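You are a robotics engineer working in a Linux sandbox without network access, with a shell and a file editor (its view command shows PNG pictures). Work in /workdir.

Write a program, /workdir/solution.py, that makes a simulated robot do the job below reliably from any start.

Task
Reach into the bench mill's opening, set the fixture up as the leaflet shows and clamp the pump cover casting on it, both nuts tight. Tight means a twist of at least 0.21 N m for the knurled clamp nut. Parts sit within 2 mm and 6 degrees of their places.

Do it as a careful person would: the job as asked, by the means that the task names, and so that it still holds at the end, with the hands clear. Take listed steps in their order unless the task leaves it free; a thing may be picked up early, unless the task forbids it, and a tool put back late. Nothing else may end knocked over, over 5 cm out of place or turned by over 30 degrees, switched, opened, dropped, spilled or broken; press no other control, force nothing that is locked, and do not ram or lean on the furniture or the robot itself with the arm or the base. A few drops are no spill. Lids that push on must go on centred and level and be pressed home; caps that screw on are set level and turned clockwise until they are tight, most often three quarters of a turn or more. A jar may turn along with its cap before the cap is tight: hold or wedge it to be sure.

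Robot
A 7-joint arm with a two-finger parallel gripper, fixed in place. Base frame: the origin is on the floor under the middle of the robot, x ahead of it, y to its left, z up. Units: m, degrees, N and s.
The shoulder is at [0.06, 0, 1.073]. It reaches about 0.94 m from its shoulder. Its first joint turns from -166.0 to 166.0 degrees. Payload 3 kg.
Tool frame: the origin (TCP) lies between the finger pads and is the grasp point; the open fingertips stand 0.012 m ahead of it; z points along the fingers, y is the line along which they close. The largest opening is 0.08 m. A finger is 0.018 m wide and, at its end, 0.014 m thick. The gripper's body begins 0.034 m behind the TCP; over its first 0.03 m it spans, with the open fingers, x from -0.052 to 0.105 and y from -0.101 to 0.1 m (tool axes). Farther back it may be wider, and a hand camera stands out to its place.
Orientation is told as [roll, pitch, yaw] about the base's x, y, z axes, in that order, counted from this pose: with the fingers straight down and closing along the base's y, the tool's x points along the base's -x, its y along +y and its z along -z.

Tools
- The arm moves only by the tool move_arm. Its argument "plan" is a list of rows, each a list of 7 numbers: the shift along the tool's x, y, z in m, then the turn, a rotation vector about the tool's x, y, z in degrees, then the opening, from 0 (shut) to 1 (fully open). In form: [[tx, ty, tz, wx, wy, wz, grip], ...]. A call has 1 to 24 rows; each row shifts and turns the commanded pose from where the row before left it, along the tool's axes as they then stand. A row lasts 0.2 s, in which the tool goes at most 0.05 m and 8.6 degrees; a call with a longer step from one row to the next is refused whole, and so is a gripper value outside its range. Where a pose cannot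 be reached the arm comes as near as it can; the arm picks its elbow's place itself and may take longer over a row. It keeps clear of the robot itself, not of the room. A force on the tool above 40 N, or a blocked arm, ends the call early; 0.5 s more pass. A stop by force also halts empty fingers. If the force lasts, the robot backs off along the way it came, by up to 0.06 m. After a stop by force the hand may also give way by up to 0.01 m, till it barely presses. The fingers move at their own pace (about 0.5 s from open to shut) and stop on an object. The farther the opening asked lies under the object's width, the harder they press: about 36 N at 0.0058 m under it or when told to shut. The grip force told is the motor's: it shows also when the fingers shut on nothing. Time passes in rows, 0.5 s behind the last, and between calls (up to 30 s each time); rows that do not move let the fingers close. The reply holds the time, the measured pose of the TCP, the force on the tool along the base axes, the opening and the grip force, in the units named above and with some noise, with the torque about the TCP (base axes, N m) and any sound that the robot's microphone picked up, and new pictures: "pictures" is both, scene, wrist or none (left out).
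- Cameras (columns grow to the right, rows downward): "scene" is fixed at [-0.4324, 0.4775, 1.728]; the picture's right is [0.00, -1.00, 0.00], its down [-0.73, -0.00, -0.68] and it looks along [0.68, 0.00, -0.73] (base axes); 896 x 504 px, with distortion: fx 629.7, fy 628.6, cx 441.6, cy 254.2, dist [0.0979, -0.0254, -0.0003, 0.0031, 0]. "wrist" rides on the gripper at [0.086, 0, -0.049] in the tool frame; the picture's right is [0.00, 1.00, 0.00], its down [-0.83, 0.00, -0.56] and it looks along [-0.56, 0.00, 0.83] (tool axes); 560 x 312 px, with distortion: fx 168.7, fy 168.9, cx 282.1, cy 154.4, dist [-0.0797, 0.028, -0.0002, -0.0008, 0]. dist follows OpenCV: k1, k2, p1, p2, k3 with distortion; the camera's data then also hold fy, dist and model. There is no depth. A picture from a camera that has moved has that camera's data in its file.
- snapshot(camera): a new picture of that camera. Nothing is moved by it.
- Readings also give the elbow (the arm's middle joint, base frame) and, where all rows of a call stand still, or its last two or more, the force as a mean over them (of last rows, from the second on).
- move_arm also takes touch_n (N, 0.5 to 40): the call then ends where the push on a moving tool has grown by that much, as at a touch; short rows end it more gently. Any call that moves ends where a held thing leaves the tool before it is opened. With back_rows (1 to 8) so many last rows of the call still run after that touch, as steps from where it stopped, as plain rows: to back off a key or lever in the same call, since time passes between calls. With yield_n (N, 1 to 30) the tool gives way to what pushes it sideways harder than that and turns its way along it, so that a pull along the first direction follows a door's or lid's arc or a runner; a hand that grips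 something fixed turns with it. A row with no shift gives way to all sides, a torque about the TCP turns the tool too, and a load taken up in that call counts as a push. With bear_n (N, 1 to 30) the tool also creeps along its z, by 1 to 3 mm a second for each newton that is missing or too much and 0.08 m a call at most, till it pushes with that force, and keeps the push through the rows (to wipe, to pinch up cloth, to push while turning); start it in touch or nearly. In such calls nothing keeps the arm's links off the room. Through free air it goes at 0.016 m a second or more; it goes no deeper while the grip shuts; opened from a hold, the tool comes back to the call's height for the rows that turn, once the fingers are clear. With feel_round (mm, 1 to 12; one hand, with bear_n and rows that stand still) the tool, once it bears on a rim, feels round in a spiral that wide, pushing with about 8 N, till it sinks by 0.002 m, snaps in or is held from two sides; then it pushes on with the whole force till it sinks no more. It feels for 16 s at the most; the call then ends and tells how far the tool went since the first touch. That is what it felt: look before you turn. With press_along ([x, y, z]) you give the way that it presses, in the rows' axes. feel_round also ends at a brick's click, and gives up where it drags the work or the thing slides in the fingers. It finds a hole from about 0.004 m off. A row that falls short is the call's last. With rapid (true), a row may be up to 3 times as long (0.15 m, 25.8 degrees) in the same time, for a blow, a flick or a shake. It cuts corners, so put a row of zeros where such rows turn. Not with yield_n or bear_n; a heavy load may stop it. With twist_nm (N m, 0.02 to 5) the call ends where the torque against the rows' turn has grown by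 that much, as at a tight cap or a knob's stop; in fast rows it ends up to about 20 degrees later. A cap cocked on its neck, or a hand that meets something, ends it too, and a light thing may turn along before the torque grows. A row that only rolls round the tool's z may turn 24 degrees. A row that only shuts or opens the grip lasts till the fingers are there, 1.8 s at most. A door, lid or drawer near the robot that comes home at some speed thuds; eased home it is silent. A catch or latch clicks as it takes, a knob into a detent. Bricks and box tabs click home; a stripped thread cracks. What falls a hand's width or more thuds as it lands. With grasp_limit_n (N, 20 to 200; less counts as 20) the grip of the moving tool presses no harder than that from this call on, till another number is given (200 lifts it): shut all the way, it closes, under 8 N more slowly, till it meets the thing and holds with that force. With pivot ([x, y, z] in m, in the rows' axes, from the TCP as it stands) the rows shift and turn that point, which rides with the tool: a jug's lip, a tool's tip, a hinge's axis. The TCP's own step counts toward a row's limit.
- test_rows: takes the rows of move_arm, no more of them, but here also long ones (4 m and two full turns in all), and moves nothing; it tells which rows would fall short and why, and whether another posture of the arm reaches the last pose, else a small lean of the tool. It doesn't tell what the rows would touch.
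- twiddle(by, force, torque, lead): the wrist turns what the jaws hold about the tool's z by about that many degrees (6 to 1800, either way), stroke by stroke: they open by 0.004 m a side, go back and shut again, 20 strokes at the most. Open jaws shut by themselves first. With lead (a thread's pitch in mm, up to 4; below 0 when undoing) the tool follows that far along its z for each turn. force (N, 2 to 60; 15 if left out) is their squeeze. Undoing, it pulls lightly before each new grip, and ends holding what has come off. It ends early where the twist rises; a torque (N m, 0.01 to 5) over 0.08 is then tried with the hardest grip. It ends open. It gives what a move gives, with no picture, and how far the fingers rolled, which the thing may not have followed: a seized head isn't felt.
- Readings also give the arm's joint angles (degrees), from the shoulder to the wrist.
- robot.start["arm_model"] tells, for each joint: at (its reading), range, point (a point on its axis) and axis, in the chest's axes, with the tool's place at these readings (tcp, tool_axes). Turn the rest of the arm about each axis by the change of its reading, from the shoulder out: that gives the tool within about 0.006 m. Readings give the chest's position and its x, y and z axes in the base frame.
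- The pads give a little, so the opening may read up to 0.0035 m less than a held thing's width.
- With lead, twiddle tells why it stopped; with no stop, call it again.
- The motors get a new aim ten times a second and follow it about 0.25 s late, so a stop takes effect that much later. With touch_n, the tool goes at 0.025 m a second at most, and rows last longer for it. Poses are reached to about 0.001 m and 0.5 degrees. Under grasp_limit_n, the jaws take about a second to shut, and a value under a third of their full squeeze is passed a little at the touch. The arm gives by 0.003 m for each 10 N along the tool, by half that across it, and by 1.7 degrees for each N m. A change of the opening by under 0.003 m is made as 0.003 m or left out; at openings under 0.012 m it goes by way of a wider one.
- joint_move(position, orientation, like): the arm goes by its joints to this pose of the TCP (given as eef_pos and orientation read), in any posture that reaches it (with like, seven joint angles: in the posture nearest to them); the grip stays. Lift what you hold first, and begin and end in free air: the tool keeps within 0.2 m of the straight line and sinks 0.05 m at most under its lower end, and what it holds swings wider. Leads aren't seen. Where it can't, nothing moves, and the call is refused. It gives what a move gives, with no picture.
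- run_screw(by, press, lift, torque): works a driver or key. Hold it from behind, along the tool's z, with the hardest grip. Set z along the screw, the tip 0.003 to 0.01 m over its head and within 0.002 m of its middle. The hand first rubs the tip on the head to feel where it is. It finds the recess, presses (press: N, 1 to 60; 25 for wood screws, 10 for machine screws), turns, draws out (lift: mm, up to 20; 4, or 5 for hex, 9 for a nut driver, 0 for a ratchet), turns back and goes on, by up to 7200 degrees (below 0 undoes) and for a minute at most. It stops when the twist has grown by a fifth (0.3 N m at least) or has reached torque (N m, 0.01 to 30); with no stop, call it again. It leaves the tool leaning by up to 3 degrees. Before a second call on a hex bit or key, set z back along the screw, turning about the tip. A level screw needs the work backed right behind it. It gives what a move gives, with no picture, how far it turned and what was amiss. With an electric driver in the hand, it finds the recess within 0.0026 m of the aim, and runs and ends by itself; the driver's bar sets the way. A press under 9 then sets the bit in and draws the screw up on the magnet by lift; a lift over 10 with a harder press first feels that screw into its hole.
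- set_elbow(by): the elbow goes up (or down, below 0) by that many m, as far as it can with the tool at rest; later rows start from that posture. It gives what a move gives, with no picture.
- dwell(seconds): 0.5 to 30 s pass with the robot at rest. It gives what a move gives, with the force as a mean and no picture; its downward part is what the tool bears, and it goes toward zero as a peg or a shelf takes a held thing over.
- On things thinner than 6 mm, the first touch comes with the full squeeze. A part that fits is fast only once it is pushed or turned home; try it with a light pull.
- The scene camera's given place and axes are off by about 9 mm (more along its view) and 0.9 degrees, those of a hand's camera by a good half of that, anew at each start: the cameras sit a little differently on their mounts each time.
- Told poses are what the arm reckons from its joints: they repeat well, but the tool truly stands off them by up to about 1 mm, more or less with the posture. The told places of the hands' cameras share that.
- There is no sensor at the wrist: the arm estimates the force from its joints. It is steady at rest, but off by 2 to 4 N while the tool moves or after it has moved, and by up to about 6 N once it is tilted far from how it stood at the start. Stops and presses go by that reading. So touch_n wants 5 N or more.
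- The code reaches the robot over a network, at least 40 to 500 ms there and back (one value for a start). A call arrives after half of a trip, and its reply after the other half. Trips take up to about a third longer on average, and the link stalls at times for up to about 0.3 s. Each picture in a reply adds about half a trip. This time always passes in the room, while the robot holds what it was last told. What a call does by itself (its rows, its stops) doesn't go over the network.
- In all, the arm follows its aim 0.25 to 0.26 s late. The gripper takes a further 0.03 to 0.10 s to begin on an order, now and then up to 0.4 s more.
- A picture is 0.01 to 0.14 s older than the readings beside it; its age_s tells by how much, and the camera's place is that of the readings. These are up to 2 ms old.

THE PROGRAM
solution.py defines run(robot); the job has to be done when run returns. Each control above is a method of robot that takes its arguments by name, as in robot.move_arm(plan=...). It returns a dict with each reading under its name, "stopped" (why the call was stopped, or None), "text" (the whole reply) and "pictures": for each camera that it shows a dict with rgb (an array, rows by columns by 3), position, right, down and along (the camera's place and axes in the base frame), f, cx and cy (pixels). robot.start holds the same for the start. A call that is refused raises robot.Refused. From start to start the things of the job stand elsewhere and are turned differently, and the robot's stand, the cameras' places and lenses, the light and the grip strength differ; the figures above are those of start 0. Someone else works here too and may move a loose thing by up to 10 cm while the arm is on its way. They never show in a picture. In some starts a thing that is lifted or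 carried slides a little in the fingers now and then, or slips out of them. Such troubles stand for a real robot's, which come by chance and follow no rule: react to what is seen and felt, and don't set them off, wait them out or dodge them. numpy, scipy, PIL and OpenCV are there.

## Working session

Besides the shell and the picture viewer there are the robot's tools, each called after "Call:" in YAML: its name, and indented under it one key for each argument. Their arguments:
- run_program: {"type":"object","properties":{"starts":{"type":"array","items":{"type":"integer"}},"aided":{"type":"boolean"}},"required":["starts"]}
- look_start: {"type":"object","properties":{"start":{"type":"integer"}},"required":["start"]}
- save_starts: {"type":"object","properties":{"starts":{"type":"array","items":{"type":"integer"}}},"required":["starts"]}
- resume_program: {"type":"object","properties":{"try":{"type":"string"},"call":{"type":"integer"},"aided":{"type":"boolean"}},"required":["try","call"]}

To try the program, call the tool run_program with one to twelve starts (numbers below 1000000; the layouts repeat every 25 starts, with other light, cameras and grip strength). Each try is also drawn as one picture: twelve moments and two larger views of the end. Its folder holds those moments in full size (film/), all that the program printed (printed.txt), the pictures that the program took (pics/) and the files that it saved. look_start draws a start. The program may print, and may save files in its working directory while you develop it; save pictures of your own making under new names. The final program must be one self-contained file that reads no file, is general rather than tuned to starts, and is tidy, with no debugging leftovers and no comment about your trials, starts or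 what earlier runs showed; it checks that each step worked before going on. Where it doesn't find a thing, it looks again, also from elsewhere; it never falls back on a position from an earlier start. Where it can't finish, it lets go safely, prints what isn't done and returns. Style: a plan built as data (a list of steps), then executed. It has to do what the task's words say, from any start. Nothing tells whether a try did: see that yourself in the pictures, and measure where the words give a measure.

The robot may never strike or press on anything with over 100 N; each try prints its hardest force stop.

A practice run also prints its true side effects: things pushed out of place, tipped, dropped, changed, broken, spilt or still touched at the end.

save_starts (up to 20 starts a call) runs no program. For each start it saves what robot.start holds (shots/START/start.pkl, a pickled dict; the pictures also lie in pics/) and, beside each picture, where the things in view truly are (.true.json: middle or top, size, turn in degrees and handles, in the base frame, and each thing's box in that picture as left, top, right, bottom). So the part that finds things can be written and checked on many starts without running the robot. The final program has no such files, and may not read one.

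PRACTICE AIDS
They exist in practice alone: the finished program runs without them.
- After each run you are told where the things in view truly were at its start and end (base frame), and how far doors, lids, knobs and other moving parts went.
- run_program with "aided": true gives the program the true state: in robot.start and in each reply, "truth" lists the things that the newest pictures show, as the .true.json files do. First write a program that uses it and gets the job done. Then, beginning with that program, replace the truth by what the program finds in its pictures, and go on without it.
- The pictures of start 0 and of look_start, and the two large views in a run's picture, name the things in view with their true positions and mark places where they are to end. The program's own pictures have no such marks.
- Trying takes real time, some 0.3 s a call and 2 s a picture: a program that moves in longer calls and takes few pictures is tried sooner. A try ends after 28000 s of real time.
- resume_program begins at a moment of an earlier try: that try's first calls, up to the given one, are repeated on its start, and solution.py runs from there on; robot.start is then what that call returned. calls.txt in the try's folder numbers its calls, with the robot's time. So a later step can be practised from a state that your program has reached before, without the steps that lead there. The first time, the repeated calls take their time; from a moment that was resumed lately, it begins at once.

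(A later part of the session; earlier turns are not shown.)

```bash
cd /workdir/dev; cat src/g_vision.py
```

```text
# ---------------------------------------------------------------- matching shapes to pictures

FREE = np.array([0.01, 0.01, 0.01, 0.3, 0.3, 0.3])
LEVEL = FREE * [1, 1, 1e-5, 1e-5, 1e-5, 1]
STEPS = np.arange(-12, 13) / 12
COMPASS = circle(1.0, 0.0, 16)[:8]


class Outline:
    """The edges of a posed shape that a view should show, and the picture's edges near them."""

    def __init__(self, shape, pose, view, blockers, search):
        eye = apply(inverse(pose), view.eye)
        middle, span, one, other = shape.edges.swapaxes(0, 1)
        facing = [((eye - middle) * normal).sum(1) > 0 for normal in (one, other)]
        rim = facing[0] != facing[1]
        keep = np.flatnonzero(rim | (facing[0] & facing[1] & shape.edge_sharp))
        keep = keep[~shape.solids.hide(eye, middle[keep])]
        points = apply(pose, middle[keep])
        shown = view.frames(points) & ~blockers.hide(view.eye, points)
        self.share = shown.mean() if len(shown) else 0.0
        keep, self.points = keep[shown], points[shown]
        if len(keep) < 8:
            self.share = 0.0
            return
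        pixels = view.project(self.points)
        self.lens = np.stack([view.project(self.points + 1e-4 * axis) - pixels
                              for axis in np.eye(3)], 2) / 1e-4
        along = np.einsum("nij,nj->ni", self.lens, span[keep] @ pose[:3, :3].T)
        outward = unit(one[keep] + other[keep])
        across = unit(along) @ [[0, 1], [-1, 0]]
        side = np.einsum("ni,nij,nj->n", across, self.lens, outward @ pose[:3, :3].T)
        across *= np.where(side < 0, -1, 1)[:, None]
        self.pull = np.einsum("ni,nij->nj", across, self.lens)
        self.weight = np.linalg.norm(along, axis=1) * np.where(rim[keep], 1.0, 0.6)
        self.offsets = STEPS * max(3.0, search * np.median(np.linalg.norm(self.pull, axis=1)))
        lines = pixels[:, None] + self.offsets[:, None] * across[:, None]
        self.likely = self.edge_profile(view, lines, across)
        if shape.painted:
            beyond = middle[keep] + 0.0008 * outward
            outer = rim[keep] & shape.edge_painted[keep] & ~shape.painted.hide(eye, 2 * beyond - eye)
            inner_ink, outer_ink = (read(view.inks[shape.colour], lines + way * across[:, None])
                                    for way in (-2, 2))
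            fits = inner_ink * (1 - 0.6 * outer_ink)
            self.likely *= np.where(outer[:, None], 0.15 + 0.85 * fits, 1)

    def edge_profile(self, view, lines, across):
        """Along each line, how surely an edge of the right direction crosses there."""
        x, y = (read(slope, lines) for slope in view.slopes)
        c, s = across.T[:, :, None, None]
        power = np.maximum(((x * c + y * s) ** 2 - (y * c - x * s) ** 2).sum(2), 1e-6)
        width = 2 * int(np.ceil(1.0 / (self.offsets[1] - self.offsets[0]))) + 1
        return power / (power + 1) * (power / ndimage.maximum_filter1d(power, width, 1)) ** 4

    def agreement(self):
        near = np.exp(-0.5 * (self.offsets / 0.8) ** 2)
        return (self.likely * near).max(1)


class Matcher:
    """Fits poses of a shape to the edges in some views."""

    def __init__(self, world, shape, views, hiding=()):
        self.shape, self.views = shape, views
        fixed = world.solids.each + [planes for part in hiding for planes in part.planes()]
        self.blockers = [Solids(view.hand + fixed) for view in views]

    def outlines(self, pose, search):
        outlines = [Outline(self.shape, pose, view, blockers, search)
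                    for view, blockers in zip(self.views, self.blockers)]
        return [outline for outline in outlines if outline.share > 0.15]

    def score(self, pose):
        """The share of the shape's edges that the pictures bear out, on all of its sides."""
        outlines = self.outlines(pose, 0.0)
        if not outlines:
            return 0.0
        shares = np.array([o.share for o in outlines])
        pulls = [(unit(o.pull) @ COMPASS.T) ** 2 * o.weight[:, None] / o.weight.sum() for o in outlines]
        borne = np.array([o.agreement() @ p for o, p in zip(outlines, pulls)])
        shown = np.array([p.sum(0) for p in pulls])
        weakest_side = np.min(shares @ borne / (shares @ shown))
        each_view = np.exp(np.average(np.log(borne.sum(1) / shown.sum(1) + 0.01), weights=shares))
        return float((weakest_side + each_view) / 2 * min(1.0, shares.sum() / 0.6))

    def refine(self, pose, freedom, searches, axes=np.eye(3), pivot=None):
        """Moves a pose onto the pictures' edges; freedom gives its play along and about axes."""
        for search in searches:
            outlines = self.outlines(pose, search)
            if not outlines:
                break
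            middle = apply(pose, self.shape.middle if pivot is None else pivot)
            lever = np.vstack([np.c_[o.pull @ axes, np.cross(o.points - middle, o.pull) @ axes]
                               for o in outlines]) * freedom
            likely = np.vstack([o.likely for o in outlines])
            offsets = np.vstack([np.tile(o.offsets, (len(o.likely), 1)) for o in outlines])
            weight = np.concatenate([o.weight for o in outlines])
            step = np.zeros(6)
            for spread in (0.6, 0.45, 0.35, 0.28, 0.22, 0.22):
                sigma = spread * offsets[:, -1:]
                belief = likely * np.exp(-0.5 * ((offsets - (lever @ step)[:, None]) / sigma) ** 2)
                total = belief.sum(1) + 1e-9
                trust = weight * total / (total + 0.5) / sigma[:, 0] ** 2
                aim = (belief * offsets).sum(1) / total
                step = np.linalg.solve((lever.T * trust) @ lever + 4 * np.eye(6), lever.T @ (trust * aim))
            move = (step * freedom).reshape(2, 3) @ axes.T
            pose = shift(middle + move[0]) @ twist(move[1]) @ shift(-middle) @ pose
        return pose


def posed(shape, middle, yaw=0.0, tilt=0.0, roll=0.0):
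    return shift(middle) @ turn(Z, yaw) @ turn(Y, tilt) @ turn(X, roll) @ shift(-shape.middle)


def set_on(shape, pose, floor):
    """The pose moved up or down until the shape's lowest point is at a height."""
    return shift(0, 0, floor - apply(pose, shape.corners)[:, 2].min()) @ pose


def uneven(world, point, radius, others=()):
    """Whether anything near a point could keep a part from resting level."""
    around = np.vstack([point + circle(radius * k, 0, 16) for k in (0.5, 1.0)])
    return bool(np.ptp(world.floor_under(around)) > 0 or abs(point[1] - BENCH_RIGHT) < radius
                or any(part.distance(around).min() < 0.002 for part in others))


def misfit(world, shape, pose):
    """How far a pose sinks into the furniture or floats over it."""
    lowest = float(world.distance(apply(pose, shape.points)).min())
    on_peg = shape is WASHER and any(np.linalg.norm(peg - pose[:3, 3]) < 0.004 for peg in world.pegs)
    return 0.0 if on_peg else abs(lowest)


def resting_poses(world, shape, point):
    """How a shape might rest at a point: pairs of a pose and the play that it has."""
    floors = set(world.floor_under(point + circle(0.007, 0, 8)).tolist())
    if shape is WASHER:
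        floors = {peg[2] for peg in world.pegs if np.linalg.norm((peg - point)[:2]) < 0.01} or floors
    yaws = range(0, 360, 30 if shape.spins else 20)
    level, leaning = [(0, 0, 0)] if shape.spins else [(yaw, 0, 0) for yaw in yaws], []
    if shape in (PAD, PIN, POST, NUT):
        level += [(yaw, 90, 0) for yaw in yaws] + [(0, 180, 0)] * (shape in (PAD, NUT))
    if shape is NUT:
        level += [(yaw, 46, 0) for yaw in yaws]
    if shape is CLAMP:
        level += [(yaw, 0, 90) for yaw in yaws]
    if shape is NUT and uneven(world, point, shape.reach):
        leaning = [(yaw, tilt, 0) for yaw in range(0, 360, 45) for tilt in (45, 135)]
    if shape is CLAMP and uneven(world, point, shape.reach):
        leaning = [(yaw, 0, roll) for yaw in yaws for roll in (-35, 35)]
    poses = [(set_on(shape, posed(shape, point, *angles), floor), freedom) for floor in floors
             for group, freedom in ((level, LEVEL), (leaning, FREE)) for angles in group]
    if shape is PIN:
        poses += [(pose @ shift(0, 0, along), freedom) for pose, freedom in poses
                  for along in (-0.013, 0.013) if lean_of(pose) > 45]
    return poses


def match(world, shape, point, views, others=()):
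    """The part of a shape that best explains the pictures near a point."""
    matcher = Matcher(world, shape, views, [part for part in others if part.distance(point) < 0.08])

    def rated(pose, level, leeway=0.0025):
        return Part(shape, pose, matcher.score(pose) - 50 * max(0, misfit(world, shape, pose) - leeway), level)

    wide = max(0.007, shape.reach / 2.5)
    trials = [rated(matcher.refine(pose, freedom, [wide, wide / 2]), freedom is LEVEL, 0.006)
              for pose, freedom in resting_poses(world, shape, point)]
    found = []
    for trial in sorted(trials, key=lambda part: -part.score)[:4]:
        pose = matcher.refine(trial.pose, LEVEL if trial.level else FREE, [wide, 0.003, 0.0])
        if trial.level:
            found.append(rated(pose, True))
        if shape is not WASHER and uneven(world, apply(pose, shape.middle), shape.reach, others):
            found.append(rated(matcher.refine(pose, FREE, [0.006, 0.003, 0.0, 0.0]), False))
    best = max(found, key=lambda part: part.score)
    plain = [part for part in found if part.level and (part.score > best.score - 0.03 or (
        np.linalg.norm(part.middle - best.middle) < 0.003
        and angle_between(part.pose[:, 2], best.pose[:, 2]) < (10 if shape.spins else 3.5)))]
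    return max(plain, key=lambda part: part.score, default=best)


def ink_maps(world, views, grid):
    """For each colour, how well the views agree that it is at each point of a grid."""
    sums, weights = {}, np.full(grid.shape[:2], 10.0)
    for view in views:
        distance = np.linalg.norm(grid - view.eye, axis=-1)
        shown = view.frames(grid) & (distance < 0.4)
        if shown.any():
            shown[shown] = ~Solids(view.hand + world.solids.each).hide(view.eye, grid[shown])
        weight = shown / np.maximum(distance, 0.2) ** 4
        weights += weight
        for colour, ink in view.inks.items():
            sums[colour] = sums.get(colour, 0) + weight * view.sample(ink, grid)
    return {colour: np.float32(total / weights) for colour, total in sums.items()}


def blobs(ink, grid, size):
    """Points of a grid where an ink gathers in spots of about a size, the clearest first."""
    cells = size / (grid[1, 0, 0] - grid[0, 0, 0])
    near, around = (cv2.GaussianBlur(ink, (0, 0), cells * k) for k in (0.6, 1.8))
    spots = near - 0.7 * around
    peaks = (spots == ndimage.maximum_filter(spots, int(cells) * 2 + 3)) & (spots > 0.04)
    return grid[peaks][np.argsort(-spots[peaks])]


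def best_views(world, views, point, count=3):
    """The nearest views that show a point."""
    shown = [view for view in views if view.frames(point)
             and not Solids(view.hand + world.solids.each).hide(view.eye, point)[0]]
    return sorted(shown, key=lambda view: np.linalg.norm(view.eye - point))[:count]


def find_boards(world, views):
    """Fits the two loose parts boards, which lie left and right of the mill."""
    world.boards = []
    world.rebuild()
    grid = level_grid(np.arange(-0.33, 0.14, 0.005), np.arange(-0.56, 0.56, 0.005), BOARD_Z)
    white = cv2.GaussianBlur(ink_maps(world, views, grid)["white"], (0, 0), 10)
    for shape, side in ((LEFT_BOARD, 1), (RIGHT_BOARD, -1)):
        point = grid.reshape(-1, 3)[np.argmax(white * (side * grid[..., 1] > MILL_SIDE))]
        matcher = Matcher(world, shape, best_views(world, views, point, 4))
        poses = [matcher.refine(shift(point[0], point[1], BENCH_Z) @ turn(Z, yaw), LEVEL,
                                [0.03, 0.02, 0.008, 0.003, 0.0]) for yaw in range(-45, 46, 15)]
        pose = max(poses, key=matcher.score)
        if matcher.score(pose) > 0.2:
            world.boards.append(Part(shape, pose, matcher.score(pose)))
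    world.rebuild()


def bench_colour(views):
    """The logarithm of the bench's colour, from a strip of it that is mostly bare."""
    strip = level_grid(np.arange(-0.24, 0.1, 0.01), np.arange(0.42, 0.55, 0.01), BENCH_Z)
    return np.log(np.median(np.vstack([view.sample(view.rgb, strip)[view.frames(strip)]
                                       for view in views]), 0) + 12)


class Chart:
    """Where some views show each colour of part, on the bench and perhaps in the mill."""

    def __init__(self, world, views, inside_mill):
        self.world, self.inside_mill = world, inside_mill
        self.grid = level_grid(np.arange(-0.29, 0.2, 0.003), np.arange(-0.58, 0.62, 0.003), 0.0)
        floor = world.floor_under(self.grid)
        self.grid[..., 2] = floor + 0.012
        self.searched = ((floor <= BOARD_Z) | inside_mill) & (self.grid[..., 0] > BENCH_FRONT - 0.01)
        self.inks = ink_maps(world, views, self.grid)

    def spots(self, shape):
        """Points where a part of a shape may be, the likeliest first."""
        size = shape.reach / 2.5 if shape.painted else 0.009
        points = [point for point in blobs(self.inks[shape.colour] * self.searched, self.grid, size)
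                  if all(part.distance(point) > 0.005 for part in self.world.parts)]
        marks = self.world.pegs + [apply(board.pose, hole[:3]) for board in self.world.boards
                                   for hole in board.shape.holes]
        marks += [np.r_[xy, PLATE_Z] for xy in STUDS + PIN_HOLES]
        if not shape.painted:
            points.sort(key=lambda p: any(np.linalg.norm((mark - p)[:2]) < 0.009 for mark in marks))
        if shape is WASHER:
            points = [peg + 0.003 * Z for peg in self.world.pegs] + points
        return points
```

```bash
cd /workdir/dev; cat src/h_hand.py src/i_stock.py
```

```text
# ---------------------------------------------------------------- moving

class Hand:
    """The robot's tool, moved in the station frame along ways that are checked first."""

    def __init__(self, robot, world):
        self.robot, self.world = robot, world
        self.reply = robot.start
        self.arm = Arm(robot.start)
        self.rig = Rig(np.eye(4))
        self.rig.told_mount = inverse(self.pose) @ self.view_of(robot.start, "wrist").told
        self.aim = self.pose
        self.grip = 1.0
        self.held = None
        self.held_width = 0.0
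        self.in_hand = np.eye(4)

    @property
    def pose(self):
        pose = shift(self.reply["eef_pos"])
        pose[:3, :3] = Rotation.from_euler("xyz", self.reply["orientation"], degrees=True).as_matrix()
        return self.rig.base @ pose @ FINGERS_DOWN

    @property
    def joints(self):
        return np.array(self.reply["joint angles"], float)

    @property
    def opening(self):
        return self.reply["finger_gap"]

    @property
    def force(self):
        return self.rig.base[:3, :3] @ self.reply["force"]

    def view_of(self, reply, camera):
        view = View(reply["pictures"][camera], self.rig, camera == "wrist")
        view.opening = self.opening
        return view

    def look(self, camera="wrist"):
        return self.view_of(self.robot.snapshot(camera=camera), camera)

    def call(self, control, goal=None, **arguments):
        """Uses a control of the robot, and notes the pose (base frame) that it is left aiming at."""
        self.reply = getattr(self.robot, control)(**arguments)
        reached = goal is not None and not self.reply["stopped"]
        self.aim = inverse(self.rig.base) @ (goal if reached else self.pose)
        if self.held and self.opening < self.held_width - 0.005:
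            self.held = None
            raise Lost("the part left the fingers")
        return self.reply["stopped"]

    @property
    def commanded(self):
        return self.rig.base @ self.aim

    def rows_to(self, poses):
        rows, last = [], self.commanded
        for pose in poses:
            step = inverse(last) @ pose
            rows.append([*step[:3, 3].tolist(), *np.degrees(rotvec_of(step)).tolist(), self.grip])
            last = pose
        return rows

    def line(self, goal, step=0.03, **options):
        """Goes straight to a pose; gives why it stopped early, or None."""
        while True:
            distance, angle = gap_between(self.commanded, goal)
            count = int(max(distance / step, angle / 8)) + 1
            poses = between(self.commanded, goal, count)[:24]
            stopped = self.call("move_arm", poses[-1], plan=self.rows_to(poses), **options)
            if stopped or count <= 24:
                return stopped

    def set_opening(self, opening, **options):
        self.grip = float(np.clip(opening / FULL_OPENING, 0, 1))
        return self.call("move_arm", self.commanded, plan=[[0, 0, 0, 0, 0, 0, self.grip]], **options)

    def posture(self, poses):
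        """Joint angles for poses, and their room to the joint limits."""
        self.arm.base = self.rig.base
        return self.arm.solve(poses)

    def link_room(self, joints):
        self.arm.base = self.rig.base
        return (self.world.distance(self.arm.spheres(joints)) - self.arm.radii).min(1)

    def room_along(self, postures):
        """The room of hand, links and held part at each of some postures."""
        links = self.link_room(postures)
        poses = self.arm.tools(postures)
        room = np.minimum(links, self.world.hand_room(poses, self.opening, (self.held,)))
        if self.held:
            room = np.minimum(room, self.world.part_room(self.held, poses @ self.in_hand))
        return room

    def way_is_free(self, postures, margin):
        """Whether joint moves through postures keep a margin, or what room their ends have."""
        steps = [np.linspace(a, b, int(np.abs(b - a).max() / 1.5) + 3)
                 for a, b in zip(postures, postures[1:])]
        way = np.vstack(steps)
        room = self.room_along(way)
        tools = self.arm.tools(way)
        if tools[:, 2, 3].min() < min(tools[0, 2, 3], tools[-1, 2, 3]) - 0.04:
            return False
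        if self.held and tools[:, 0, 3].min() < min(*tools[[0, -1], 0, 3], BENCH_FRONT + 0.05) - 0.005:
            return False
        needed = np.full(len(way), margin)
        for end in (0, -1):
            gone = np.linalg.norm(tools[:, :3, 3] - tools[end, :3, 3], axis=1)
            needed = np.minimum(needed, max(room[end] - 0.002, 0.0005) + 0.15 * gone)
        return bool((room >= needed)[1:].all())

    def clear_of(self, pose):
        """The nearest pose straight over another at which the arm has room all round."""
        poses = np.array([shift(0, 0, up) @ pose for up in np.arange(0, 0.16, 0.015)])
        postures, limits = self.posture(poses)
        room = np.where(np.minimum.accumulate(limits) > 1, self.room_along(postures), -1)
        return poses[np.argmax(np.minimum(room, 0.011))]

    @staticmethod
    def ways_between(start, goal):
        """Lists of poses by which to go from one pose to another, the plainest first."""
        def raised(pose, z, back):
            return shift(-back, 0, max(z - pose[2, 3], 0.02)) @ pose
        yield [goal]
        for z, back in product((0.0, 0.86, 0.92, 0.98, 1.06), (0.0, 0.07)):
            over_start, over_goal = raised(start, z, back), raised(goal, z, back)
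            yield [over_goal, goal]
            yield [over_start, goal]
            yield [over_start, over_goal, goal]
            middle = (over_start[:3, 3] + over_goal[:3, 3]) / 2
            middle[0] = min(middle[0], -0.1)
            yield [over_start, hand_at(middle + 0.03 * Z), over_goal, goal]

    def travel(self, goal):
        """Goes through free air to a pose, in the elbow-up posture."""
        start, over_goal = self.clear_of(self.commanded), self.clear_of(goal)
        if start[2, 3] > self.commanded[2, 3] + 0.001 and self.line(start, step=0.015):
            raise Trouble("the arm was stopped on its way up")
        self.cross_to(over_goal)
        if over_goal[2, 3] > goal[2, 3] + 0.001 and self.line(goal, step=0.005, touch_n=10):
            raise Trouble("the arm was stopped on its way down")

    def cross_to(self, goal):
        refused = 0
        for margin, way in product((0.014, 0.006), self.ways_between(self.pose, goal)):
            postures, limits = self.posture(way)
            if refused < 6 and limits.min() > 0.5 and self.way_is_free([self.joints, *postures], margin):
                try:
                    for pose, joints in zip(way, postures):
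                        self.swing(pose, joints)
                    return
                except self.robot.Refused:
                    refused += 1
        raise Trouble("no free way for the arm")

    def swing(self, pose, joints):
        local = inverse(self.rig.base) @ pose @ FINGERS_DOWN
        angles = Rotation.from_matrix(local[:3, :3]).as_euler("xyz", degrees=True)
        stopped = self.call("joint_move", pose, position=local[:3, 3].tolist(),
                            orientation=angles.tolist(), like=joints.tolist())
        if stopped:
            raise Trouble(f"the arm was stopped on its way: {stopped}")

    def viewpoints(self, target, distance, away_from=None, steepest=0.0):
        """Tool poses from which the hand camera sees a point, the best first."""
        poses, costs = [], []
        mount = self.rig.mount
        for yaw in range(-120, 181, 20):
            for pitch in (-15, 0, 17, 34):
                for slant in (-20, 0, 12):
                    pose = hand_at((0, 0, 0), yaw, pitch)
                    sight = (pose @ mount @ turn(X, -slant))[:3, 2]
                    pose[:3, 3] = target - distance * sight - (pose @ mount)[:3, 3]
                    cost = abs(angle_between(sight, -Z) - steepest) / 25 + abs(slant) / 40
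                    if away_from is not None:
                        cost += max(0, 45 - angle_between(sight, away_from)) / 8
                    poses.append(pose)
                    costs.append(cost)
        poses, costs = np.array(poses), np.array(costs)
        good = ~self.world.solids.hide(target, (poses @ mount)[:, :3, 3])
        poses, costs = poses[good], costs[good]
        if not len(poses):
            return []
        joints, limits = self.posture(poses)
        room = np.minimum(self.world.hand_room(poses, self.opening), self.link_room(joints))
        costs += np.abs(joints - self.joints).max(1) / 90 + np.maximum(0, 15 - limits) / 15
        return [poses[k] for k in np.argsort(costs) if limits[k] > 3 and room[k] > 0.012]

    def look_at(self, target, distance, away_from=None, steepest=0.0):
        """A picture of a point from about a distance, or from farther off if need be."""
        for farther in (0.0, 0.04, 0.09, 0.16):
            for pose in self.viewpoints(np.asarray(target), distance + farther, away_from, steepest)[:3]:
                try:
                    self.travel(pose)
                    return self.look()
                except Trouble:
                    continue
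        raise Trouble("no place to look from")


PLATE_VIEWS = [((-0.07, 0.0, 0.98), 0, 0), ((-0.03, 0.02, 0.94), 55, -12),
               ((-0.04, 0.0, 0.93), 0, 22), ((-0.03, -0.02, 0.94), -55, -12),
               ((-0.04, 0.0, 0.925), 0, -5)]


def spot_plate(hand):
    """Finds the plate roughly, turning the hand and looking again until it shows."""
    views = [hand.view_of(hand.robot.start, camera) for camera in ("wrist", "scene")]
    for turns in range(8):
        for view in views:
            score, plate = find_plate(view)
            if score > 5.0:
                hand.rig.base = inverse(plate) @ hand.rig.base
                return
        place = hand.pose[:3, 3]
        toward = unit((place - hand.arm.shoulder) * (1, 1, 0))
        swing = turn(Z, (0, 30, -60, -30, 120, 30, -180, 90)[turns])
        place = hand.arm.shoulder + 0.33 * swing[:3, :3] @ toward + 0.12 * Z
        hand.line(hand_at(place, heading_of(place - hand.arm.shoulder)))
        views = [hand.look("wrist"), hand.look("scene")]
    raise GiveUp("the fixture plate was not found")


def take_bearings(hand):
    """Finds the fixture plate exactly and calibrates the hand camera on its rings."""
    spot_plate(hand)
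    for attempt in range(3):
        views = []
        for place, yaw, pitch in PLATE_VIEWS:
            hand.travel(hand_at(np.add(place, 0.015 * attempt * Z), yaw + 8 * attempt, pitch))
            views.append(hand.look())
            score, plate = find_plate(views[0]) if len(views) == 1 else (0, None)
            if score > 5.0:
                hand.rig.base = inverse(plate) @ hand.rig.base
        rings, error = calibrate(hand.rig, views)
        if rings >= 20 and error < 0.3:
            return views
    raise GiveUp("the fixture plate could not be measured")


# ---------------------------------------------------------------- finding the parts

BENCH_SPOTS = [(-0.21, -0.1), (-0.17, -0.33), (-0.06, -0.27), (0.08, -0.33), (-0.04, -0.41),
               (-0.21, 0.08), (-0.17, 0.25), (-0.05, 0.24), (0.08, 0.26), (0.03, 0.42),
               (-0.08, 0.48), (-0.19, 0.42)]
MILL_SPOTS = [(-0.1, 0.13), (0.04, 0.14), (-0.1, 0.0), (0.08, 0.0), (0.04, -0.14), (-0.1, -0.13)]
PLAIN_SCORE, CLOSE_SCORE = 0.5, 0.34


def examine(hand, shape, point, others):
    """The best match for a shape near a point, from two close looks."""
    first = hand.look_at(point, 0.13, steepest=15)
    second = hand.look_at(point, 0.13, away_from=point - first.eye, steepest=30)
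    return match(hand.world, shape, point, [first, second], others)


def add_if_clear(world, part):
    """Notes a part unless it overlaps one that is known already."""
    if all(other.distance(part.points()).min() > -0.003 and other.distance(part.middle) > 0
           for other in world.parts):
        world.parts.append(part)


def missing(world, shape):
    return KIT[shape] - sum(part.shape is shape for part in world.parts)


def find_kind(hand, shape, chart, views):
    """Notes the parts of one shape: plain ones from the survey, doubtful ones after a closer look."""
    world, doubtful = hand.world, []
    for point in chart.spots(shape)[:4 * missing(world, shape) + 3]:
        if missing(world, shape) and all(part.distance(point) > 0.003 for part in world.parts):
            part = match(world, shape, point, best_views(world, views, point), world.parts)
            if part.score > PLAIN_SCORE and shape is not PIN:
                add_if_clear(world, part)
            elif shape is PIN:
                doubtful.append((len(doubtful) / 20 - part.score, point))
            else:
                doubtful.append((-part.score, part.middle if part.score > 0.25 else point))
    for _, point in sorted(doubtful, key=lambda spot: spot[0])[:2 * missing(world, shape) + 4]:
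        if missing(world, shape) and all(part.distance(point) > 0.003 for part in world.parts):
            try:
                part = examine(hand, shape, point, world.parts)
            except Trouble:
                continue
            if part.score > CLOSE_SCORE:
                add_if_clear(world, part)


def take_stock(hand, rounds=3):
    """Finds the boards and all loose parts anew; looks again, from elsewhere, for missing ones."""
    world = hand.world
    for attempt in range(rounds):
        spots = [(*xy, BOARD_Z) for xy in BENCH_SPOTS] + [(*xy, 0.81) for xy in MILL_SPOTS] * (attempt > 0)
        views = []
        for spot in spots:
            aside = 0.03 * attempt * apply(turn(Z, 130 * attempt), X)
            try:
                views.append(hand.look_at(spot + aside, 0.21, steepest=8 + 10 * attempt))
            except Trouble:
                continue
        if hand.rig.bench_colour is None:
            hand.rig.bench_colour = bench_colour(views)
        if attempt == 0:
            world.parts = [part for part in world.parts if part.fitted]
        if attempt == 0 or len(world.boards) < 2:
            find_boards(world, views)
        chart = Chart(world, views, inside_mill=attempt > 0)
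        for shape in KIT:
            find_kind(hand, shape, chart, views)
        if not any(missing(world, shape) for shape in KIT):
            return
```

```bash
cd /workdir/dev; cat src/j_grasp.py src/k_work.py
```

```text
# ---------------------------------------------------------------- choosing how to hold a part

PAD_MIDDLE, PAD_HALF = np.array([0, 0, 0.0025]), np.array([0.009, 1, 0.0095])
APPROACH = 0.045


@dataclass(eq=False)
class Grasp:
    """The tool's pose in a part's frame, and the part's width between the fingers."""
    tool: np.ndarray
    width: float
    cost: float


def pinches(bottom, top, pitch):
    """Tool poses at a pitch whose pads touch enough of a stretch of a part's axis, with costs."""
    line = np.linspace((0, 0, bottom), (0, 0, top), 40)
    asides = (0.0, 0.004, -0.004, 0.008, -0.008) if abs(pitch) > 12 else (0.0,)
    for aside, z in product(asides, np.arange(bottom - 0.0075, top + 0.01, 0.002)):
        tool = hand_at((aside, 0, z), 0, pitch)
        local = apply(inverse(tool), line)
        touching = local[box_distance(local, PAD_MIDDLE, PAD_HALF) < 0]
        length = len(touching) / len(line) * (top - bottom)
        if length > min(0.006, 0.8 * (top - bottom)) and touching[:, 2].mean() > 0.002:
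            short = max(0, 1 - length / min(0.011, 0.9 * (top - bottom)))
            yield tool, abs(pitch) / 12 + 100 * abs(touching[:, 0].mean()) + 3 * short


@lru_cache(maxsize=None)
def grasps_of(shape):
    """The ways to pinch a shape, the best first; for a round one, only those from one side."""
    grasps = []
    along = (0.0, 0.014, -0.014, 0.026, -0.026) if shape is CLAMP else (0.0,)
    yaws = (0,) if shape.spins else (0, 180) if shape is CLAMP else range(0, 360, 15)
    pitches = range(-150, 151, 5) if shape.spins else range(-60, 61, 10)
    for (rank, (bottom, top, width)), pitch in product(enumerate(shape.grips), pitches):
        for (tool, cost), x, yaw in product(pinches(bottom, top, pitch), along, yaws):
            pose = shift(x, 0, 0) @ turn(Z, yaw) @ tool
            if hand_distance(apply(inverse(pose), shape.points), width + 0.005, 0.003) > 0.002:
                grasps.append(Grasp(pose, width, cost + 1.5 * rank + 50 * abs(x)))
    return sorted(grasps, key=lambda grasp: grasp.cost)


def spins_of(shape, pose, step=15):
    """The poses that look the same as a part's pose; the first has its y axis level."""
    if not shape.spins:
        return [pose]
    level = pose @ turn(Z, heading_of(pose[2, :2]) if lean_of(pose) > 0.5 else 0)
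    return [level @ turn(Z, angle) for angle in range(0, 360, step)]


def backed_off(poses, distance):
    """Tool poses drawn back as nearly upward as fingers can go that straddle a part."""
    poses = np.array(poses)
    closing = poses[..., :3, 1]
    poses[..., :3, 3] += distance * unit(Z - closing * closing[..., 2:])
    return poses


def stand_costs(hand, poses, opening, without):
    """How awkward each tool pose and the way out of it are; infinite where they can't be had."""
    world, costs = hand.world, np.full(len(poses), np.inf)
    free = np.flatnonzero((poses[:, 2, 2] < -0.35) & (np.abs(poses[:, 2, 1]) < 0.5))
    below = world.hand_room(poses[free], opening, without, 0.003)
    free, below = free[below > 0.0003], below[below > 0.0003]
    if not len(free):
        return costs
    poses = poses[free]
    beside = np.min([world.hand_room(backed_off(poses, gone), opening, without, 0.008)
                     for gone in (0.004, 0.02, APPROACH)], axis=0)
    joints, limits = hand.posture(np.vstack([poses, backed_off(poses, APPROACH)]))
    limits, links = (values.reshape(2, -1).min(0) for values in (limits, hand.link_room(joints)))
    cost = ((0.004 / np.maximum(beside, 1e-4)) ** 2 + 0.0004 / below
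            + np.maximum(0, 20 - limits) / 10 + poses[:, 2, 2] + 1)
    costs[free] = np.where((beside > 0.001) & (limits > 2) & (links > 0.003), cost, np.inf)
    return costs


@dataclass
class Carry:
    """A grasp, the part's pose for taking it so, and its pose where it is left."""
    grasp: Grasp
    start: np.ndarray
    end: np.ndarray
    cost: float


class Planner:
    """Looks for ways to carry one part, as though some others were not there."""

    def __init__(self, hand, part, without=()):
        self.hand, self.part, self.without = hand, part, (part, *without)
        self.starts = np.array(spins_of(part.shape, part.pose))
        self.known = {}

    def taking(self, grasp):
        if grasp not in self.known:
            self.known[grasp] = stand_costs(self.hand, self.starts @ grasp.tool,
                                            grasp.width + 0.007, self.without)
        return self.known[grasp]

    def carry_to(self, ends, extra=0.0, worst=20.0):
        """The least awkward carry to one of some poses, each with an extra cost, or None."""
        best, ends = None, np.array(ends)
        for grasp in grasps_of(self.part.shape):
            if grasp.cost + 0.8 > worst or not len(ends):
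                break
            taking = self.taking(grasp)
            if grasp.cost + taking.min() + 0.4 > worst:
                continue
            leaving = extra + stand_costs(self.hand, ends @ grasp.tool, grasp.width + 0.005, (self.part,))
            cost = grasp.cost + taking.min() + leaving.min()
            if cost < worst:
                best, worst = Carry(grasp, self.starts[taking.argmin()], ends[leaving.argmin()], cost), cost
        return best


def free_spots(world, part):
    """Level places with room all round, some on the bench and some on the boards, with costs."""
    grid = level_grid(np.arange(-0.19, 0.08, 0.01), np.arange(-0.39, 0.49, 0.01), 0.0).reshape(-1, 3)
    grid = grid[np.abs(grid[:, 1]) > MILL_SIDE + 0.055]
    grid[:, 2] = world.floor_under(grid)
    flat = np.ptp(world.floor_under(grid[:, None] + circle(part.shape.reach + 0.006)), axis=1) == 0
    for board in world.boards:
        for hole in apply(board.pose, board.shape.holes[:, :3]):
            flat &= np.linalg.norm(grid - hole, axis=1) > 0.022
    things = np.vstack([other.points() for other in world.parts if other is not part] + world.pegs + [-X])
    room = cKDTree(things[:, :2]).query(grid[:, :2])[0] - part.shape.reach
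    costs = 0.02 / np.maximum(room, 1e-4) + 2 * np.linalg.norm(grid - part.middle, axis=1)
    spots = []
    for k in np.argsort(costs):
        alike = [spot for spot, _ in spots if spot[2] == grid[k, 2]]
        apart = all(np.linalg.norm(grid[k] - spot) > 0.06 for spot in alike)
        if flat[k] and room[k] > 0.008 and len(alike) < 4 and apart:
            spots.append((grid[k], costs[k]))
    return spots


def resting_places(hand, part, tilts):
    """Poses in which a part could be put down at some tilts and taken again, and their costs."""
    shape, poses, costs = part.shape, [], []
    for (spot, cost), yaw in product(free_spots(hand.world, part), range(0, 360, 30)):
        lying = 45 < tilts[0] < 135
        again = [hand_at(spot + 0.018 * Z, yaw + side, pitch) for side, pitch in
                 (((0, 50), (180, -33)) if lying else ((0, 0), (180, 0), (90, 0), (270, 0)))]
        cost += stand_costs(hand, np.array(again), shape.grips[0, 2] + 0.007, (part,)).min()
        for tilt in tilts if np.isfinite(cost) else ():
            pose = set_on(shape, posed(shape, spot, yaw, tilt), spot[2])
            sides = [pose, pose @ turn(Z, 180)] if tilt else [pose]
            poses += sides
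            costs += [cost + abs(tilt - tilts[0]) / 4] * len(sides)
    return np.reshape(poses, (-1, 4, 4)), np.array(costs)


def tilts_for(part):
    """Tilts at which to put a part down, from those that help most to the one that it has."""
    lean, choices = lean_of(part.pose), []
    if lean < 115:
        choices.append((0, 5) if part.shape.spins else (0,))
    if part.shape.spins and lean > 60:
        choices.append((90, 96) if lean > 115 else (90,))
    if part.shape is NUT and 25 < lean < 60:
        choices.append((46,))
    return choices + [(180,)] * (lean > 135)


def plan_tidying(planner, aside=False):
    """A carry that leaves a part in the open, as nearly upright as can be unless it only goes aside."""
    for tilts in tilts_for(planner.part)[::-1 if aside else 1]:
        carry = planner.carry_to(*resting_places(planner.hand, planner.part, tilts), worst=30.0)
        if carry:
            return carry
    return None


# ---------------------------------------------------------------- handling one part

SEEN_SCORE = 0.25
SLIDING = np.array([1e-7, 1e-7, 0.01, 1e-6, 0.2, 1e-6])
STILL = [[0.0] * 7] * 2


def others_than(world, part):
    return [other for other in world.parts if other is not part]


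def look_again(hand, part):
    """Measures a loose part from close by."""
    found = examine(hand, part.shape, part.middle, others_than(hand.world, part))
    if found.score < CLOSE_SCORE - 0.04:
        raise Lost(f"the {part.shape.name} is no longer where it was")
    part.pose, part.score, part.level = found.pose, found.score, found.level


def widest_opening(hand, pose, width, without):
    """The opening for passing round a part that leaves the most room on both sides of the fingers."""
    spares = np.arange(0.005, 0.0181, 0.001)
    rooms = [min(spare / 2, *hand.world.hand_room(backed_off([pose] * 2, np.c_[[0.004, 0.02]]),
                                                  width + spare, without)) for spare in spares]
    return width + spares[np.argmax(np.round(rooms, 4))]


def take(hand, part, carry):
    """Picks a part up, after a last look that it still lies as planned."""
    world, grasp = hand.world, carry.grasp
    hand.set_opening(widest_opening(hand, carry.start @ grasp.tool, grasp.width, (part,)))
    hand.travel(backed_off(carry.start @ grasp.tool, APPROACH))
    matcher = Matcher(world, part.shape, [hand.look()], others_than(world, part))
    pose = matcher.refine(carry.start, LEVEL, [0.003, 0.0])
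    if matcher.score(pose) < SEEN_SCORE or gap_between(pose, carry.start)[0] > 0.004:
        raise Trouble(f"the {part.shape.name} does not lie as it did")
    pose = between(carry.start, pose, 2)[0]
    goal = pose @ grasp.tool
    hand.line(backed_off(goal, 0.025), touch_n=8)
    hand.line(goal, step=0.003, touch_n=7)
    if gap_between(hand.pose, goal)[0] > 0.003:
        raise Trouble(f"the hand met something on its way to the {part.shape.name}")
    in_hand = inverse(hand.pose) @ pose
    hand.set_opening(0.0)
    if not -0.004 < hand.opening - grasp.width < 0.002:
        raise Trouble(f"the fingers did not close on the {part.shape.name} as they should")
    centring = inverse(grasp.tool)[1, 3] - in_hand[1, 3]
    hand.held, hand.held_width, hand.in_hand = part, grasp.width, shift(0, centring, 0) @ in_hand
    hand.line(shift(0, 0, 0.03) @ hand.commanded, step=0.01)


def check_hold(hand):
    """Looks whether the held part has slid or turned between the fingers, and notes how it lies."""
    part, view = hand.held, hand.look()
    matcher = Matcher(hand.world, part.shape, [view])
    believed, closing = view.tool @ hand.in_hand, view.tool[:3, 1]
    down = unit(closing * closing[2] - Z)
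    axes = np.c_[np.cross(closing, down), closing, down]
    pivot = apply(inverse(hand.in_hand), (0, 0, 0.007))
    trials = [shift(slide * down) @ believed @ shift(pivot) @ turn(hand.in_hand[1, :3], tilt) @ shift(-pivot)
              for slide, tilt in product((0.0, 0.004), (0, -12, 12))]
    pose = max((matcher.refine(pose, SLIDING, [0.003, 0.0, 0.0], axes, pivot) for pose in trials),
               key=matcher.score)
    slide, angle = (apply(pose, pivot) - apply(believed, pivot)) @ down, gap_between(believed, pose)[1]
    note("hold", part.shape.name, matcher.score(believed), matcher.score(pose), slide * 1e3,
         np.degrees(rotvec_of(inverse(view.tool) @ pose @ inverse(hand.in_hand)))[1])
    if (slide > 0.003 or angle > 6) and matcher.score(pose) > max(0.4, matcher.score(believed) + 0.2):
        hand.in_hand = inverse(view.tool) @ pose


def bring_over(hand, end, height):
    """Carries the held part to a height over the pose in which it is to be left."""
    over = shift(0, 0, height) @ end
    hand.travel(over @ inverse(hand.in_hand))
    check_hold(hand)
    hand.line(over @ inverse(hand.in_hand), touch_n=8)


def height_over(hand, end):
    return (hand.pose @ hand.in_hand)[2, 3] - end[2, 3]


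def lower(hand, end, beyond):
    """Lowers the held part gently until it touches, or is a little beyond a pose."""
    hand.line(shift(0, 0, -beyond) @ end @ inverse(hand.in_hand), step=0.002, touch_n=6)


def let_go(hand):
    """Opens the fingers where they are and draws them back."""
    part, hand.held = hand.held, None
    part.pose = hand.pose @ hand.in_hand
    hand.set_opening(min(widest_opening(hand, hand.pose, hand.held_width, (part,)), hand.held_width + 0.012))
    hand.line(backed_off(hand.commanded, APPROACH), step=0.01)


def put_down(hand, end):
    bring_over(hand, end, 0.02)
    lower(hand, end, 0.004)
    let_go(hand)


def work_home(hand, end, lead_in):
    """Lowers the held part into its place, feeling round for the fit; gives whether it is home."""
    for spiral in (3, 6):
        bring_over(hand, end, lead_in + 0.012)
        lower(hand, end, 0.001)
        for _ in range(3):
            before = height_over(hand, end)
            if before < 0.0015:
                return True
            hand.call("move_arm", plan=STILL, bear_n=10, feel_round=spiral,
                      press_along=(-hand.pose[2, :3]).tolist())
            if height_over(hand, end) > before - 0.001:
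                break
        if height_over(hand, end) < min(lead_in - 0.004, 0.006):
            return True
        hand.line(shift(0, 0, lead_in + 0.012 - height_over(hand, end)) @ hand.commanded, step=0.004)
    return False


def shows_at(hand, part, pose, views):
    matcher = Matcher(hand.world, part.shape, views, others_than(hand.world, part))
    found = matcher.refine(pose, LEVEL, [0.002, 0.0])
    distance, angle = gap_between(pose, found)
    note("seat", part.shape.name, matcher.score(found), distance * 1e3, angle)
    return matcher.score(found) > SEEN_SCORE and distance < 0.002 and (part.shape.spins or angle < 4)


def confirm(hand, part, pose):
    """Notes a part as fitted if the pictures show it in a pose, from here or from elsewhere."""
    middle, view = apply(pose, part.shape.middle), hand.look()
    for attempt in range(3):
        if shows_at(hand, part, pose, [view]):
            part.pose, part.fitted = pose, True
            return
        if attempt < 2:
            view = hand.look_at(middle, 0.12, away_from=middle - view.eye, steepest=40)
    part.fitted = False
    raise Trouble(f"the {part.shape.name} does not sit in its place")
```

```bash
cd /workdir/dev; cat src/l_job.py x_log.py x_run.py off.py build.py ed.py lg
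```

```text
# ---------------------------------------------------------------- the steps

NUT_TORQUE, THREAD_PITCH, THREAD_LENGTH = 0.4, 1.25, 0.008


def loose_parts(hand, shape):
    """The parts of a shape that are still to be fitted, those with the most room first."""
    def room(part):
        on_fixture = part.middle[2] > PLATE_Z
        return hand.world.part_room(part, shift(0, 0, 0.02) @ part.pose)[0] - lean_of(part.pose) / 5000 + on_fixture
    return sorted((p for p in hand.world.parts if p.shape is shape and not p.fitted), key=room)[::-1]


def tidy(hand, part, carry):
    take(hand, part, carry)
    put_down(hand, carry.end)


def clear_way(hand, part):
    """Moves aside the nearest loose part that can be taken; gives whether there was one."""
    near = [p for p in others_than(hand.world, part)
            if not p.fitted and p.distance(part.middle) < 0.11]
    near.sort(key=lambda p: p.distance(part.middle))
    if not near or not plan_tidying(Planner(hand, part, near), aside=True):
        return False
    culprits = [p for p in near if plan_tidying(Planner(hand, part, [p]), aside=True)]
    for other in culprits + [p for p in near if p not in culprits]:
        look_again(hand, other)
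        carry = plan_tidying(Planner(hand, other), aside=True)
        if carry:
            tidy(hand, other, carry)
            return True
    return False


def fetch(hand, step):
    """Takes a part so that it can go straight to its place, tidying first where that is needed."""
    for _ in range(6):
        parts, planners = loose_parts(hand, step.shape), []
        if not parts:
            raise Lost(f"no loose {step.shape.name} has been found")
        for part in parts:
            look_again(hand, part)
            planners.append(Planner(hand, part))
            carry = planners[-1].carry_to(spins_of(step.shape, step.seat))
            note("plan", part.shape.name, part.middle * 1e3, lean_of(part.pose), part.score, carry and carry.cost)
            if carry:
                take(hand, part, carry)
                return part, carry.end
        for planner in planners:
            carry = plan_tidying(planner)
            note("tidy", carry and carry.cost, carry and lean_of(carry.end))
            if carry:
                tidy(hand, planner.part, carry)
                break
        else:
            if not any(clear_way(hand, part) for part in parts):
                raise Lost(f"no way was found to take the {step.shape.name}")
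    raise Trouble(f"the {step.shape.name} could not be set upright")


def fit(hand, step):
    """Puts a part into its place on the fixture."""
    part, end = fetch(hand, step)
    if not work_home(hand, end, step.lead_in):
        raise Trouble(f"the {step.shape.name} would not go home")
    let_go(hand)
    confirm(hand, part, step.seat)


def tighten(hand, step):
    """Runs a nut down its stud until the twist says that it is tight."""
    nut = min((p for p in hand.world.parts if p.shape is NUT and p.fitted),
              key=lambda p: gap_between(p.pose, step.seat)[0])
    hold = hand_at(step.seat[:3, 3] + (nut.pose[2, 3] - step.seat[2, 3] + 0.0175) * Z)
    hand.set_opening(NUT.grips[0, 2] + 0.012)
    hand.travel(backed_off(hold, 0.03))
    if hand.line(hold, step=0.003, touch_n=8):
        raise Trouble("the hand met something on its way to the nut")
    for _ in range(6):
        stopped = hand.call("twiddle", by=1800, force=15, torque=NUT_TORQUE, lead=THREAD_PITCH)
        if stopped:
            break
    hand.line(backed_off(hand.commanded, APPROACH), step=0.01)
    if "torque asked for" not in (stopped or ""):
        raise Trouble(f"the nut did not come tight: {stopped}")
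    confirm(hand, nut, step.seat)


@dataclass
class Step:
    """An action on a part, its pose afterward, and how far above that it meets the fixture."""
    name: str
    action: callable
    shape: Shape
    seat: np.ndarray
    lead_in: float = 0.0


def seat(xy, height, heading=0.0):
    return shift(*xy, PLATE_Z + height) @ turn(Z, heading)


SIDES = ("left", "right")
PLAN = [
    *[Step(f"{where} rest pad", fit, PAD, seat(xy, -0.010), 0.010)
      for where, xy in zip((*SIDES, "front"), PAD_HOLES)],
    *[Step(f"{side} locating pin", fit, PIN, seat(xy, -0.010), 0.010) for side, xy in zip(SIDES, PIN_HOLES)],
    *[Step(f"{side} heel post", fit, POST, seat(xy, -0.010), 0.010) for side, xy in zip(SIDES, POST_HOLES)],
    Step("casting", fit, CASTING, seat((-0.0075, 0), 0.014), 0.017),
    *[Step(f"{side} strap clamp", fit, CLAMP, seat((0, y), 0.022, heading), 0.033)
      for side, y, heading in zip(SIDES, (0.0865, -0.0865), (-90, 90))],
    *[Step(f"{side} washer", fit, WASHER, seat(xy, 0.034), 0.021) for side, xy in zip(SIDES, STUDS)],
    *[Step(f"{side} nut on its stud", fit, NUT, seat(xy, 0.039 + THREAD_LENGTH), 0.008)
      for side, xy in zip(SIDES, STUDS)],
    *[Step(f"{side} nut tight", tighten, NUT, seat(xy, 0.039)) for side, xy in zip(SIDES, STUDS)],
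]


def make_safe(hand):
    """Leaves the hand empty and in free air, putting down what it holds."""
    if hand.held:
        hand.line(shift(0, 0, 0.02) @ hand.commanded, step=0.004, touch_n=15)
        part = hand.held
        for tilts in ((0,), (90,), (180,)):
            ends, costs = resting_places(hand, part, tilts)
            costs += stand_costs(hand, ends @ inverse(hand.in_hand), hand.held_width + 0.005, (part,))
            if np.isfinite(costs).any():
                put_down(hand, ends[costs.argmin()])
                return
        raise GiveUp(f"no place was found to put the {part.shape.name} down")
    hand.set_opening(hand.opening + 0.008 * (hand.grip == 0))
    hand.line(backed_off(hand.commanded, 0.03), step=0.005, touch_n=15)


def carry_out(hand, step):
    """Does a step, mending what goes wrong on the way."""
    trouble = None
    for attempt in range(7):
        try:
            if trouble:
                make_safe(hand)
            if isinstance(trouble, Lost):
                take_stock(hand)
            step.action(hand, step)
            return
        except Trouble as error:
            trouble = error
            print(f"{step.name}: {error}")
    raise GiveUp(str(trouble))


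def run(robot):
    hand, to_do = Hand(robot, World()), list(PLAN)
    try:
        take_bearings(hand)
        take_stock(hand)
        while to_do:
            carry_out(hand, to_do[0])
            to_do.pop(0)
        print("The fixture is set up and the casting is clamped.")
    except (GiveUp, Trouble) as reason:
        print(f"Stopped: {reason}. Not done: {', '.join(step.name for step in to_do)}.")
    try:
        make_safe(hand)
        hand.travel(hand_at((-0.2, 0.0, 1.0)))
    except (GiveUp, Trouble) as reason:
        print(f"The arm stays where it is: {reason}.")
import pickle,time as _t
class Spy:
    """dev: logs calls, keeps the truth and the pictures"""
    def __init__(s,robot):
        s.r=robot; s.f=open('calls.log','w'); s.n=0; s.truth={}; s.last_truth=[]; s.hand=None; s.pics=[]; s.start=robot.start; s.Refused=robot.Refused; s.t0=_t.process_time(); s.time=0
    def say(s,*a):
        s.f.write(f'   # '+' '.join(str(x) for x in a)+'\n'); s.f.flush()
    def __getattr__(s,k):
        fn=getattr(s.r,k)
        def call(**kw):
            s.n+=1
            try: r=fn(**kw)
            except s.r.Refused as e:
                s.f.write(f'{s.n} {k} REFUSED {str(e)[:200]}\n'); raise
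            if r.get('truth'): s.last_truth=r['truth']
            if k=='snapshot':
                s.pics.append((s.n,r['pictures'][kw['camera']],r.get('truth'),s.hand.opening if s.hand else 0.08)); s.f.write(f'{s.n} snap\n')
            else:
                b=s.hand.rig.base if s.hand else np.eye(4); s.time=r['time']
                a={x:(len(y) if x=='plan' else y) for x,y in kw.items() if x not in('position','orientation','like')}
                R=b[:3,:3]@Rotation.from_euler('xyz',r['orientation'],degrees=True).as_matrix(); e=Rotation.from_matrix(R).as_euler('xyz',degrees=True)
                s.f.write(f"{s.n} {k} {a} t={r['time']:.0f} p={(apply(b,r['eef_pos'])*1e3).round(1).tolist()} o={e.round(1).tolist()} F={(b[:3,:3]@r['force']).round(1).tolist()} M={(b[:3,:3]@r['moment']).round(2).tolist()} gap={r['finger_gap']*1e3:.1f} {'STOP '+str(r['stopped']) if r['stopped'] else ''}\n")
                if k in('twiddle',) or 'feel_round' in kw or 'bear_n' in kw or 'sound' in r and r['sound']: s.f.write('      '+' | '.join(l for l in r['text'].split('\n') if not l.startswith(('time','eef','orient','force','moment','finger','gripper','joint','elbow','chest')))[:600]+'\n')
            s.f.flush()
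            return r
        return call
    def dump(s,**more):
        h=s.hand
        pickle.dump(dict(pics=s.pics,rig=(h.rig.told_mount,h.rig.base,h.rig.camera_error,h.rig.bench_colour),start=s.start,**more),open('log.pkl','wb'))
def mm(v): return (np.asarray(v)*1e3).round(1).tolist()
def resumed(robot,name):
    import glob
    D=pickle.load(open(glob.glob(f'/workdir/runs/{name}*')[0]+'/log.pkl','rb'))
    S=Spy(robot); S.start=D['start']; W=World(); h=Hand(S,W); S.hand=h
    h.rig=Rig(*D['rig']); h.reply=robot.start; h.aim=inverse(h.rig.base)@h.pose; h.grip=h.opening/0.08
    SH={s.name:s for s in KIT}
    for name,pose,fitted,level in D.get('parts',[]): W.parts.append(Part(SH[name],pose,1,level,fitted))
    for left,pose in D.get('boards',[]): W.boards.append(Part(LEFT_BOARD if left else RIGHT_BOARD,pose))
    W.rebuild()
    return S,W,h
def state(W): return dict(parts=[(p.shape.name,p.pose,p.fitted,p.level) for p in W.parts],boards=[(b.shape is LEFT_BOARD,b.pose) for b in W.boards])
_S=[]
def note(*a):
    f=lambda x: np.round(np.float64(x),2).tolist() if isinstance(x,(float,np.floating,np.ndarray)) else x
    _S[0].say(*map(f,a))
_run,_Hand,_out,_stock=run,Hand,carry_out,take_stock
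def Hand(r,w):
    h=_Hand(r,w); r.hand=h; return h
def carry_out(h,step):
    note('STEP',step.name,'cpu',_t.process_time()-_S[0].t0); _S[0].states[_S[0].n]=state(h.world); _out(h,step)
def take_stock(h,*a,**k):
    _stock(h,*a,**k); note('stock',' '.join(f'{p.shape.name.split()[-1]}{(p.middle[:2]*1e3).round().astype(int).tolist()}/{lean_of(p.pose):.0f}/{p.score:.2f}' for p in h.world.parts if not p.fitted))
    _S[0].states[_S[0].n]=state(h.world)
    m=[s.name for s in KIT if missing(h.world,s)]
    if m: print('stock: missing',m)
_print=print
def print(*a): note('PRINT',*a); _print(_S[0].n,*[str(x)[:150] for x in a])
def run(robot):
    S=Spy(robot); _S.append(S); S.states={}
    try: _run(S)
    finally: S.dump(holds=S.__dict__.get("holds"),states=S.states,**state(S.hand.world))
_hold=check_hold
def check_hold(h):
    S=_S[0]; b=h.in_hand; s=h.held.shape; _hold(h); v=View(S.pics[-1][1],h.rig); ts=[t for t in S.pics[-1][2] or [] if t['name']==s.name]
    S.__dict__.setdefault('holds',{})[S.n]=(s.name,b,h.in_hand)
    if ts:
        c=[apply(inverse(v.tool),apply(h.rig.base,t['centre']))-apply(b,s.middle) for t in ts]; k=np.argmin(np.linalg.norm(c,axis=1))
        note('truehold',c[k]*1e3,'tilt',ts[k]['tilt'],'believed',lean_of(v.tool@b),'UPDATED' if h.in_hand is not b else '')
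from pics import *
import lib,time
lib.note=lambda *a: print('   note',*[np.round(np.float64(x),2).tolist() if isinstance(x,(float,np.floating,np.ndarray)) else x for x in a])
class R: Refused=Exception
def offline(run,n=None):
    rig,V,D=loadrun(run); r=R(); r.start=D['start']; W=World(); h=Hand(r,W); h.rig=rig
    st=D if n is None else D['states'][max(k for k in D['states'] if k<=n)]
    for name,pose,fitted,level in st['parts']: W.parts.append(Part(SH[name],pose,1,level,fitted))
    for left,pose in st['boards']: W.boards.append(Part(LEFT_BOARD if left else RIGHT_BOARD,pose))
    W.rebuild(); return h,W,V,D
def nearest(W,x,y): return min(W.parts,key=lambda p:np.hypot(p.middle[0]-x/1e3,p.middle[1]-y/1e3))
def desc(c):
    if not c: return None
    f=lambda P:(mm(P[:3,3]),Rotation.from_matrix((P@FINGERS_DOWN)[:3,:3]).as_euler('xyz',degrees=True).round().tolist())
    return f"cost {c.cost:.1f} (grasp {c.grasp.cost:.1f}) take {f(c.start@c.grasp.tool)} leave {f(c.end@c.grasp.tool)} lean {lean_of(c.end):.0f}"
def mm(v): return (np.asarray(v)*1e3).round().astype(int).tolist()
import glob,sys
src=''.join(open(f).read() for f in sorted(glob.glob('/workdir/dev/src/*.py')))
open('/workdir/dev/lib.py','w').write(src)
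out=src+''.join('\n'+open(f).read() for f in sys.argv[1:])
open('/workdir/solution.py','w').write(out.rstrip('\n')+'\n')
def sub(p,a,b):
    p='/workdir/dev/src/'+p; s=open(p).read(); assert s.count(a)==1,(p,s.count(a),a); open(p,'w').write(s.replace(a,b))
def span(p,a,b,new):
    """replace from the start of a up to the start of b (None: to the end)"""
    p='/workdir/dev/src/'+p; s=open(p).read(); i=s.index(a); j=len(s) if b is None else s.index(b,i+1); open(p,'w').write(s[:i]+new+s[j:])
#!/bin/bash
# lg RUN from to : compact call log
f=$(ls -d /workdir/runs/$1*|head -1)/calls.log
awk -v a=$2 -v b=$3 '/^[0-9]/{n=$1} n>=a&&n<=b' $f | sed -E "s/STOP stopped in row/STOP/; s/move_arm //; s/joint_move \{\}/J/; s/; the commanded.*//; s/'//g; s/: the force on the tool changed by as much as was asked/ touch/; s/ t=[0-9]+//; s/ M=\[[^]]*\]//; s/press_along: 3/pa/; s/press_along: \[[^]]*\]/pa/; s/, /,/g" | grep -v "mean force" | grep -v " snap$" | cut -c1-${4:-170}
```

```bash
cd /workdir/dev; python build.py x_log.py x_run.py; nproc; free -g | head -2
```

```text
2
               total        used        free      shared  buff/cache   available
Mem:               3           0           3           0           0           3
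```

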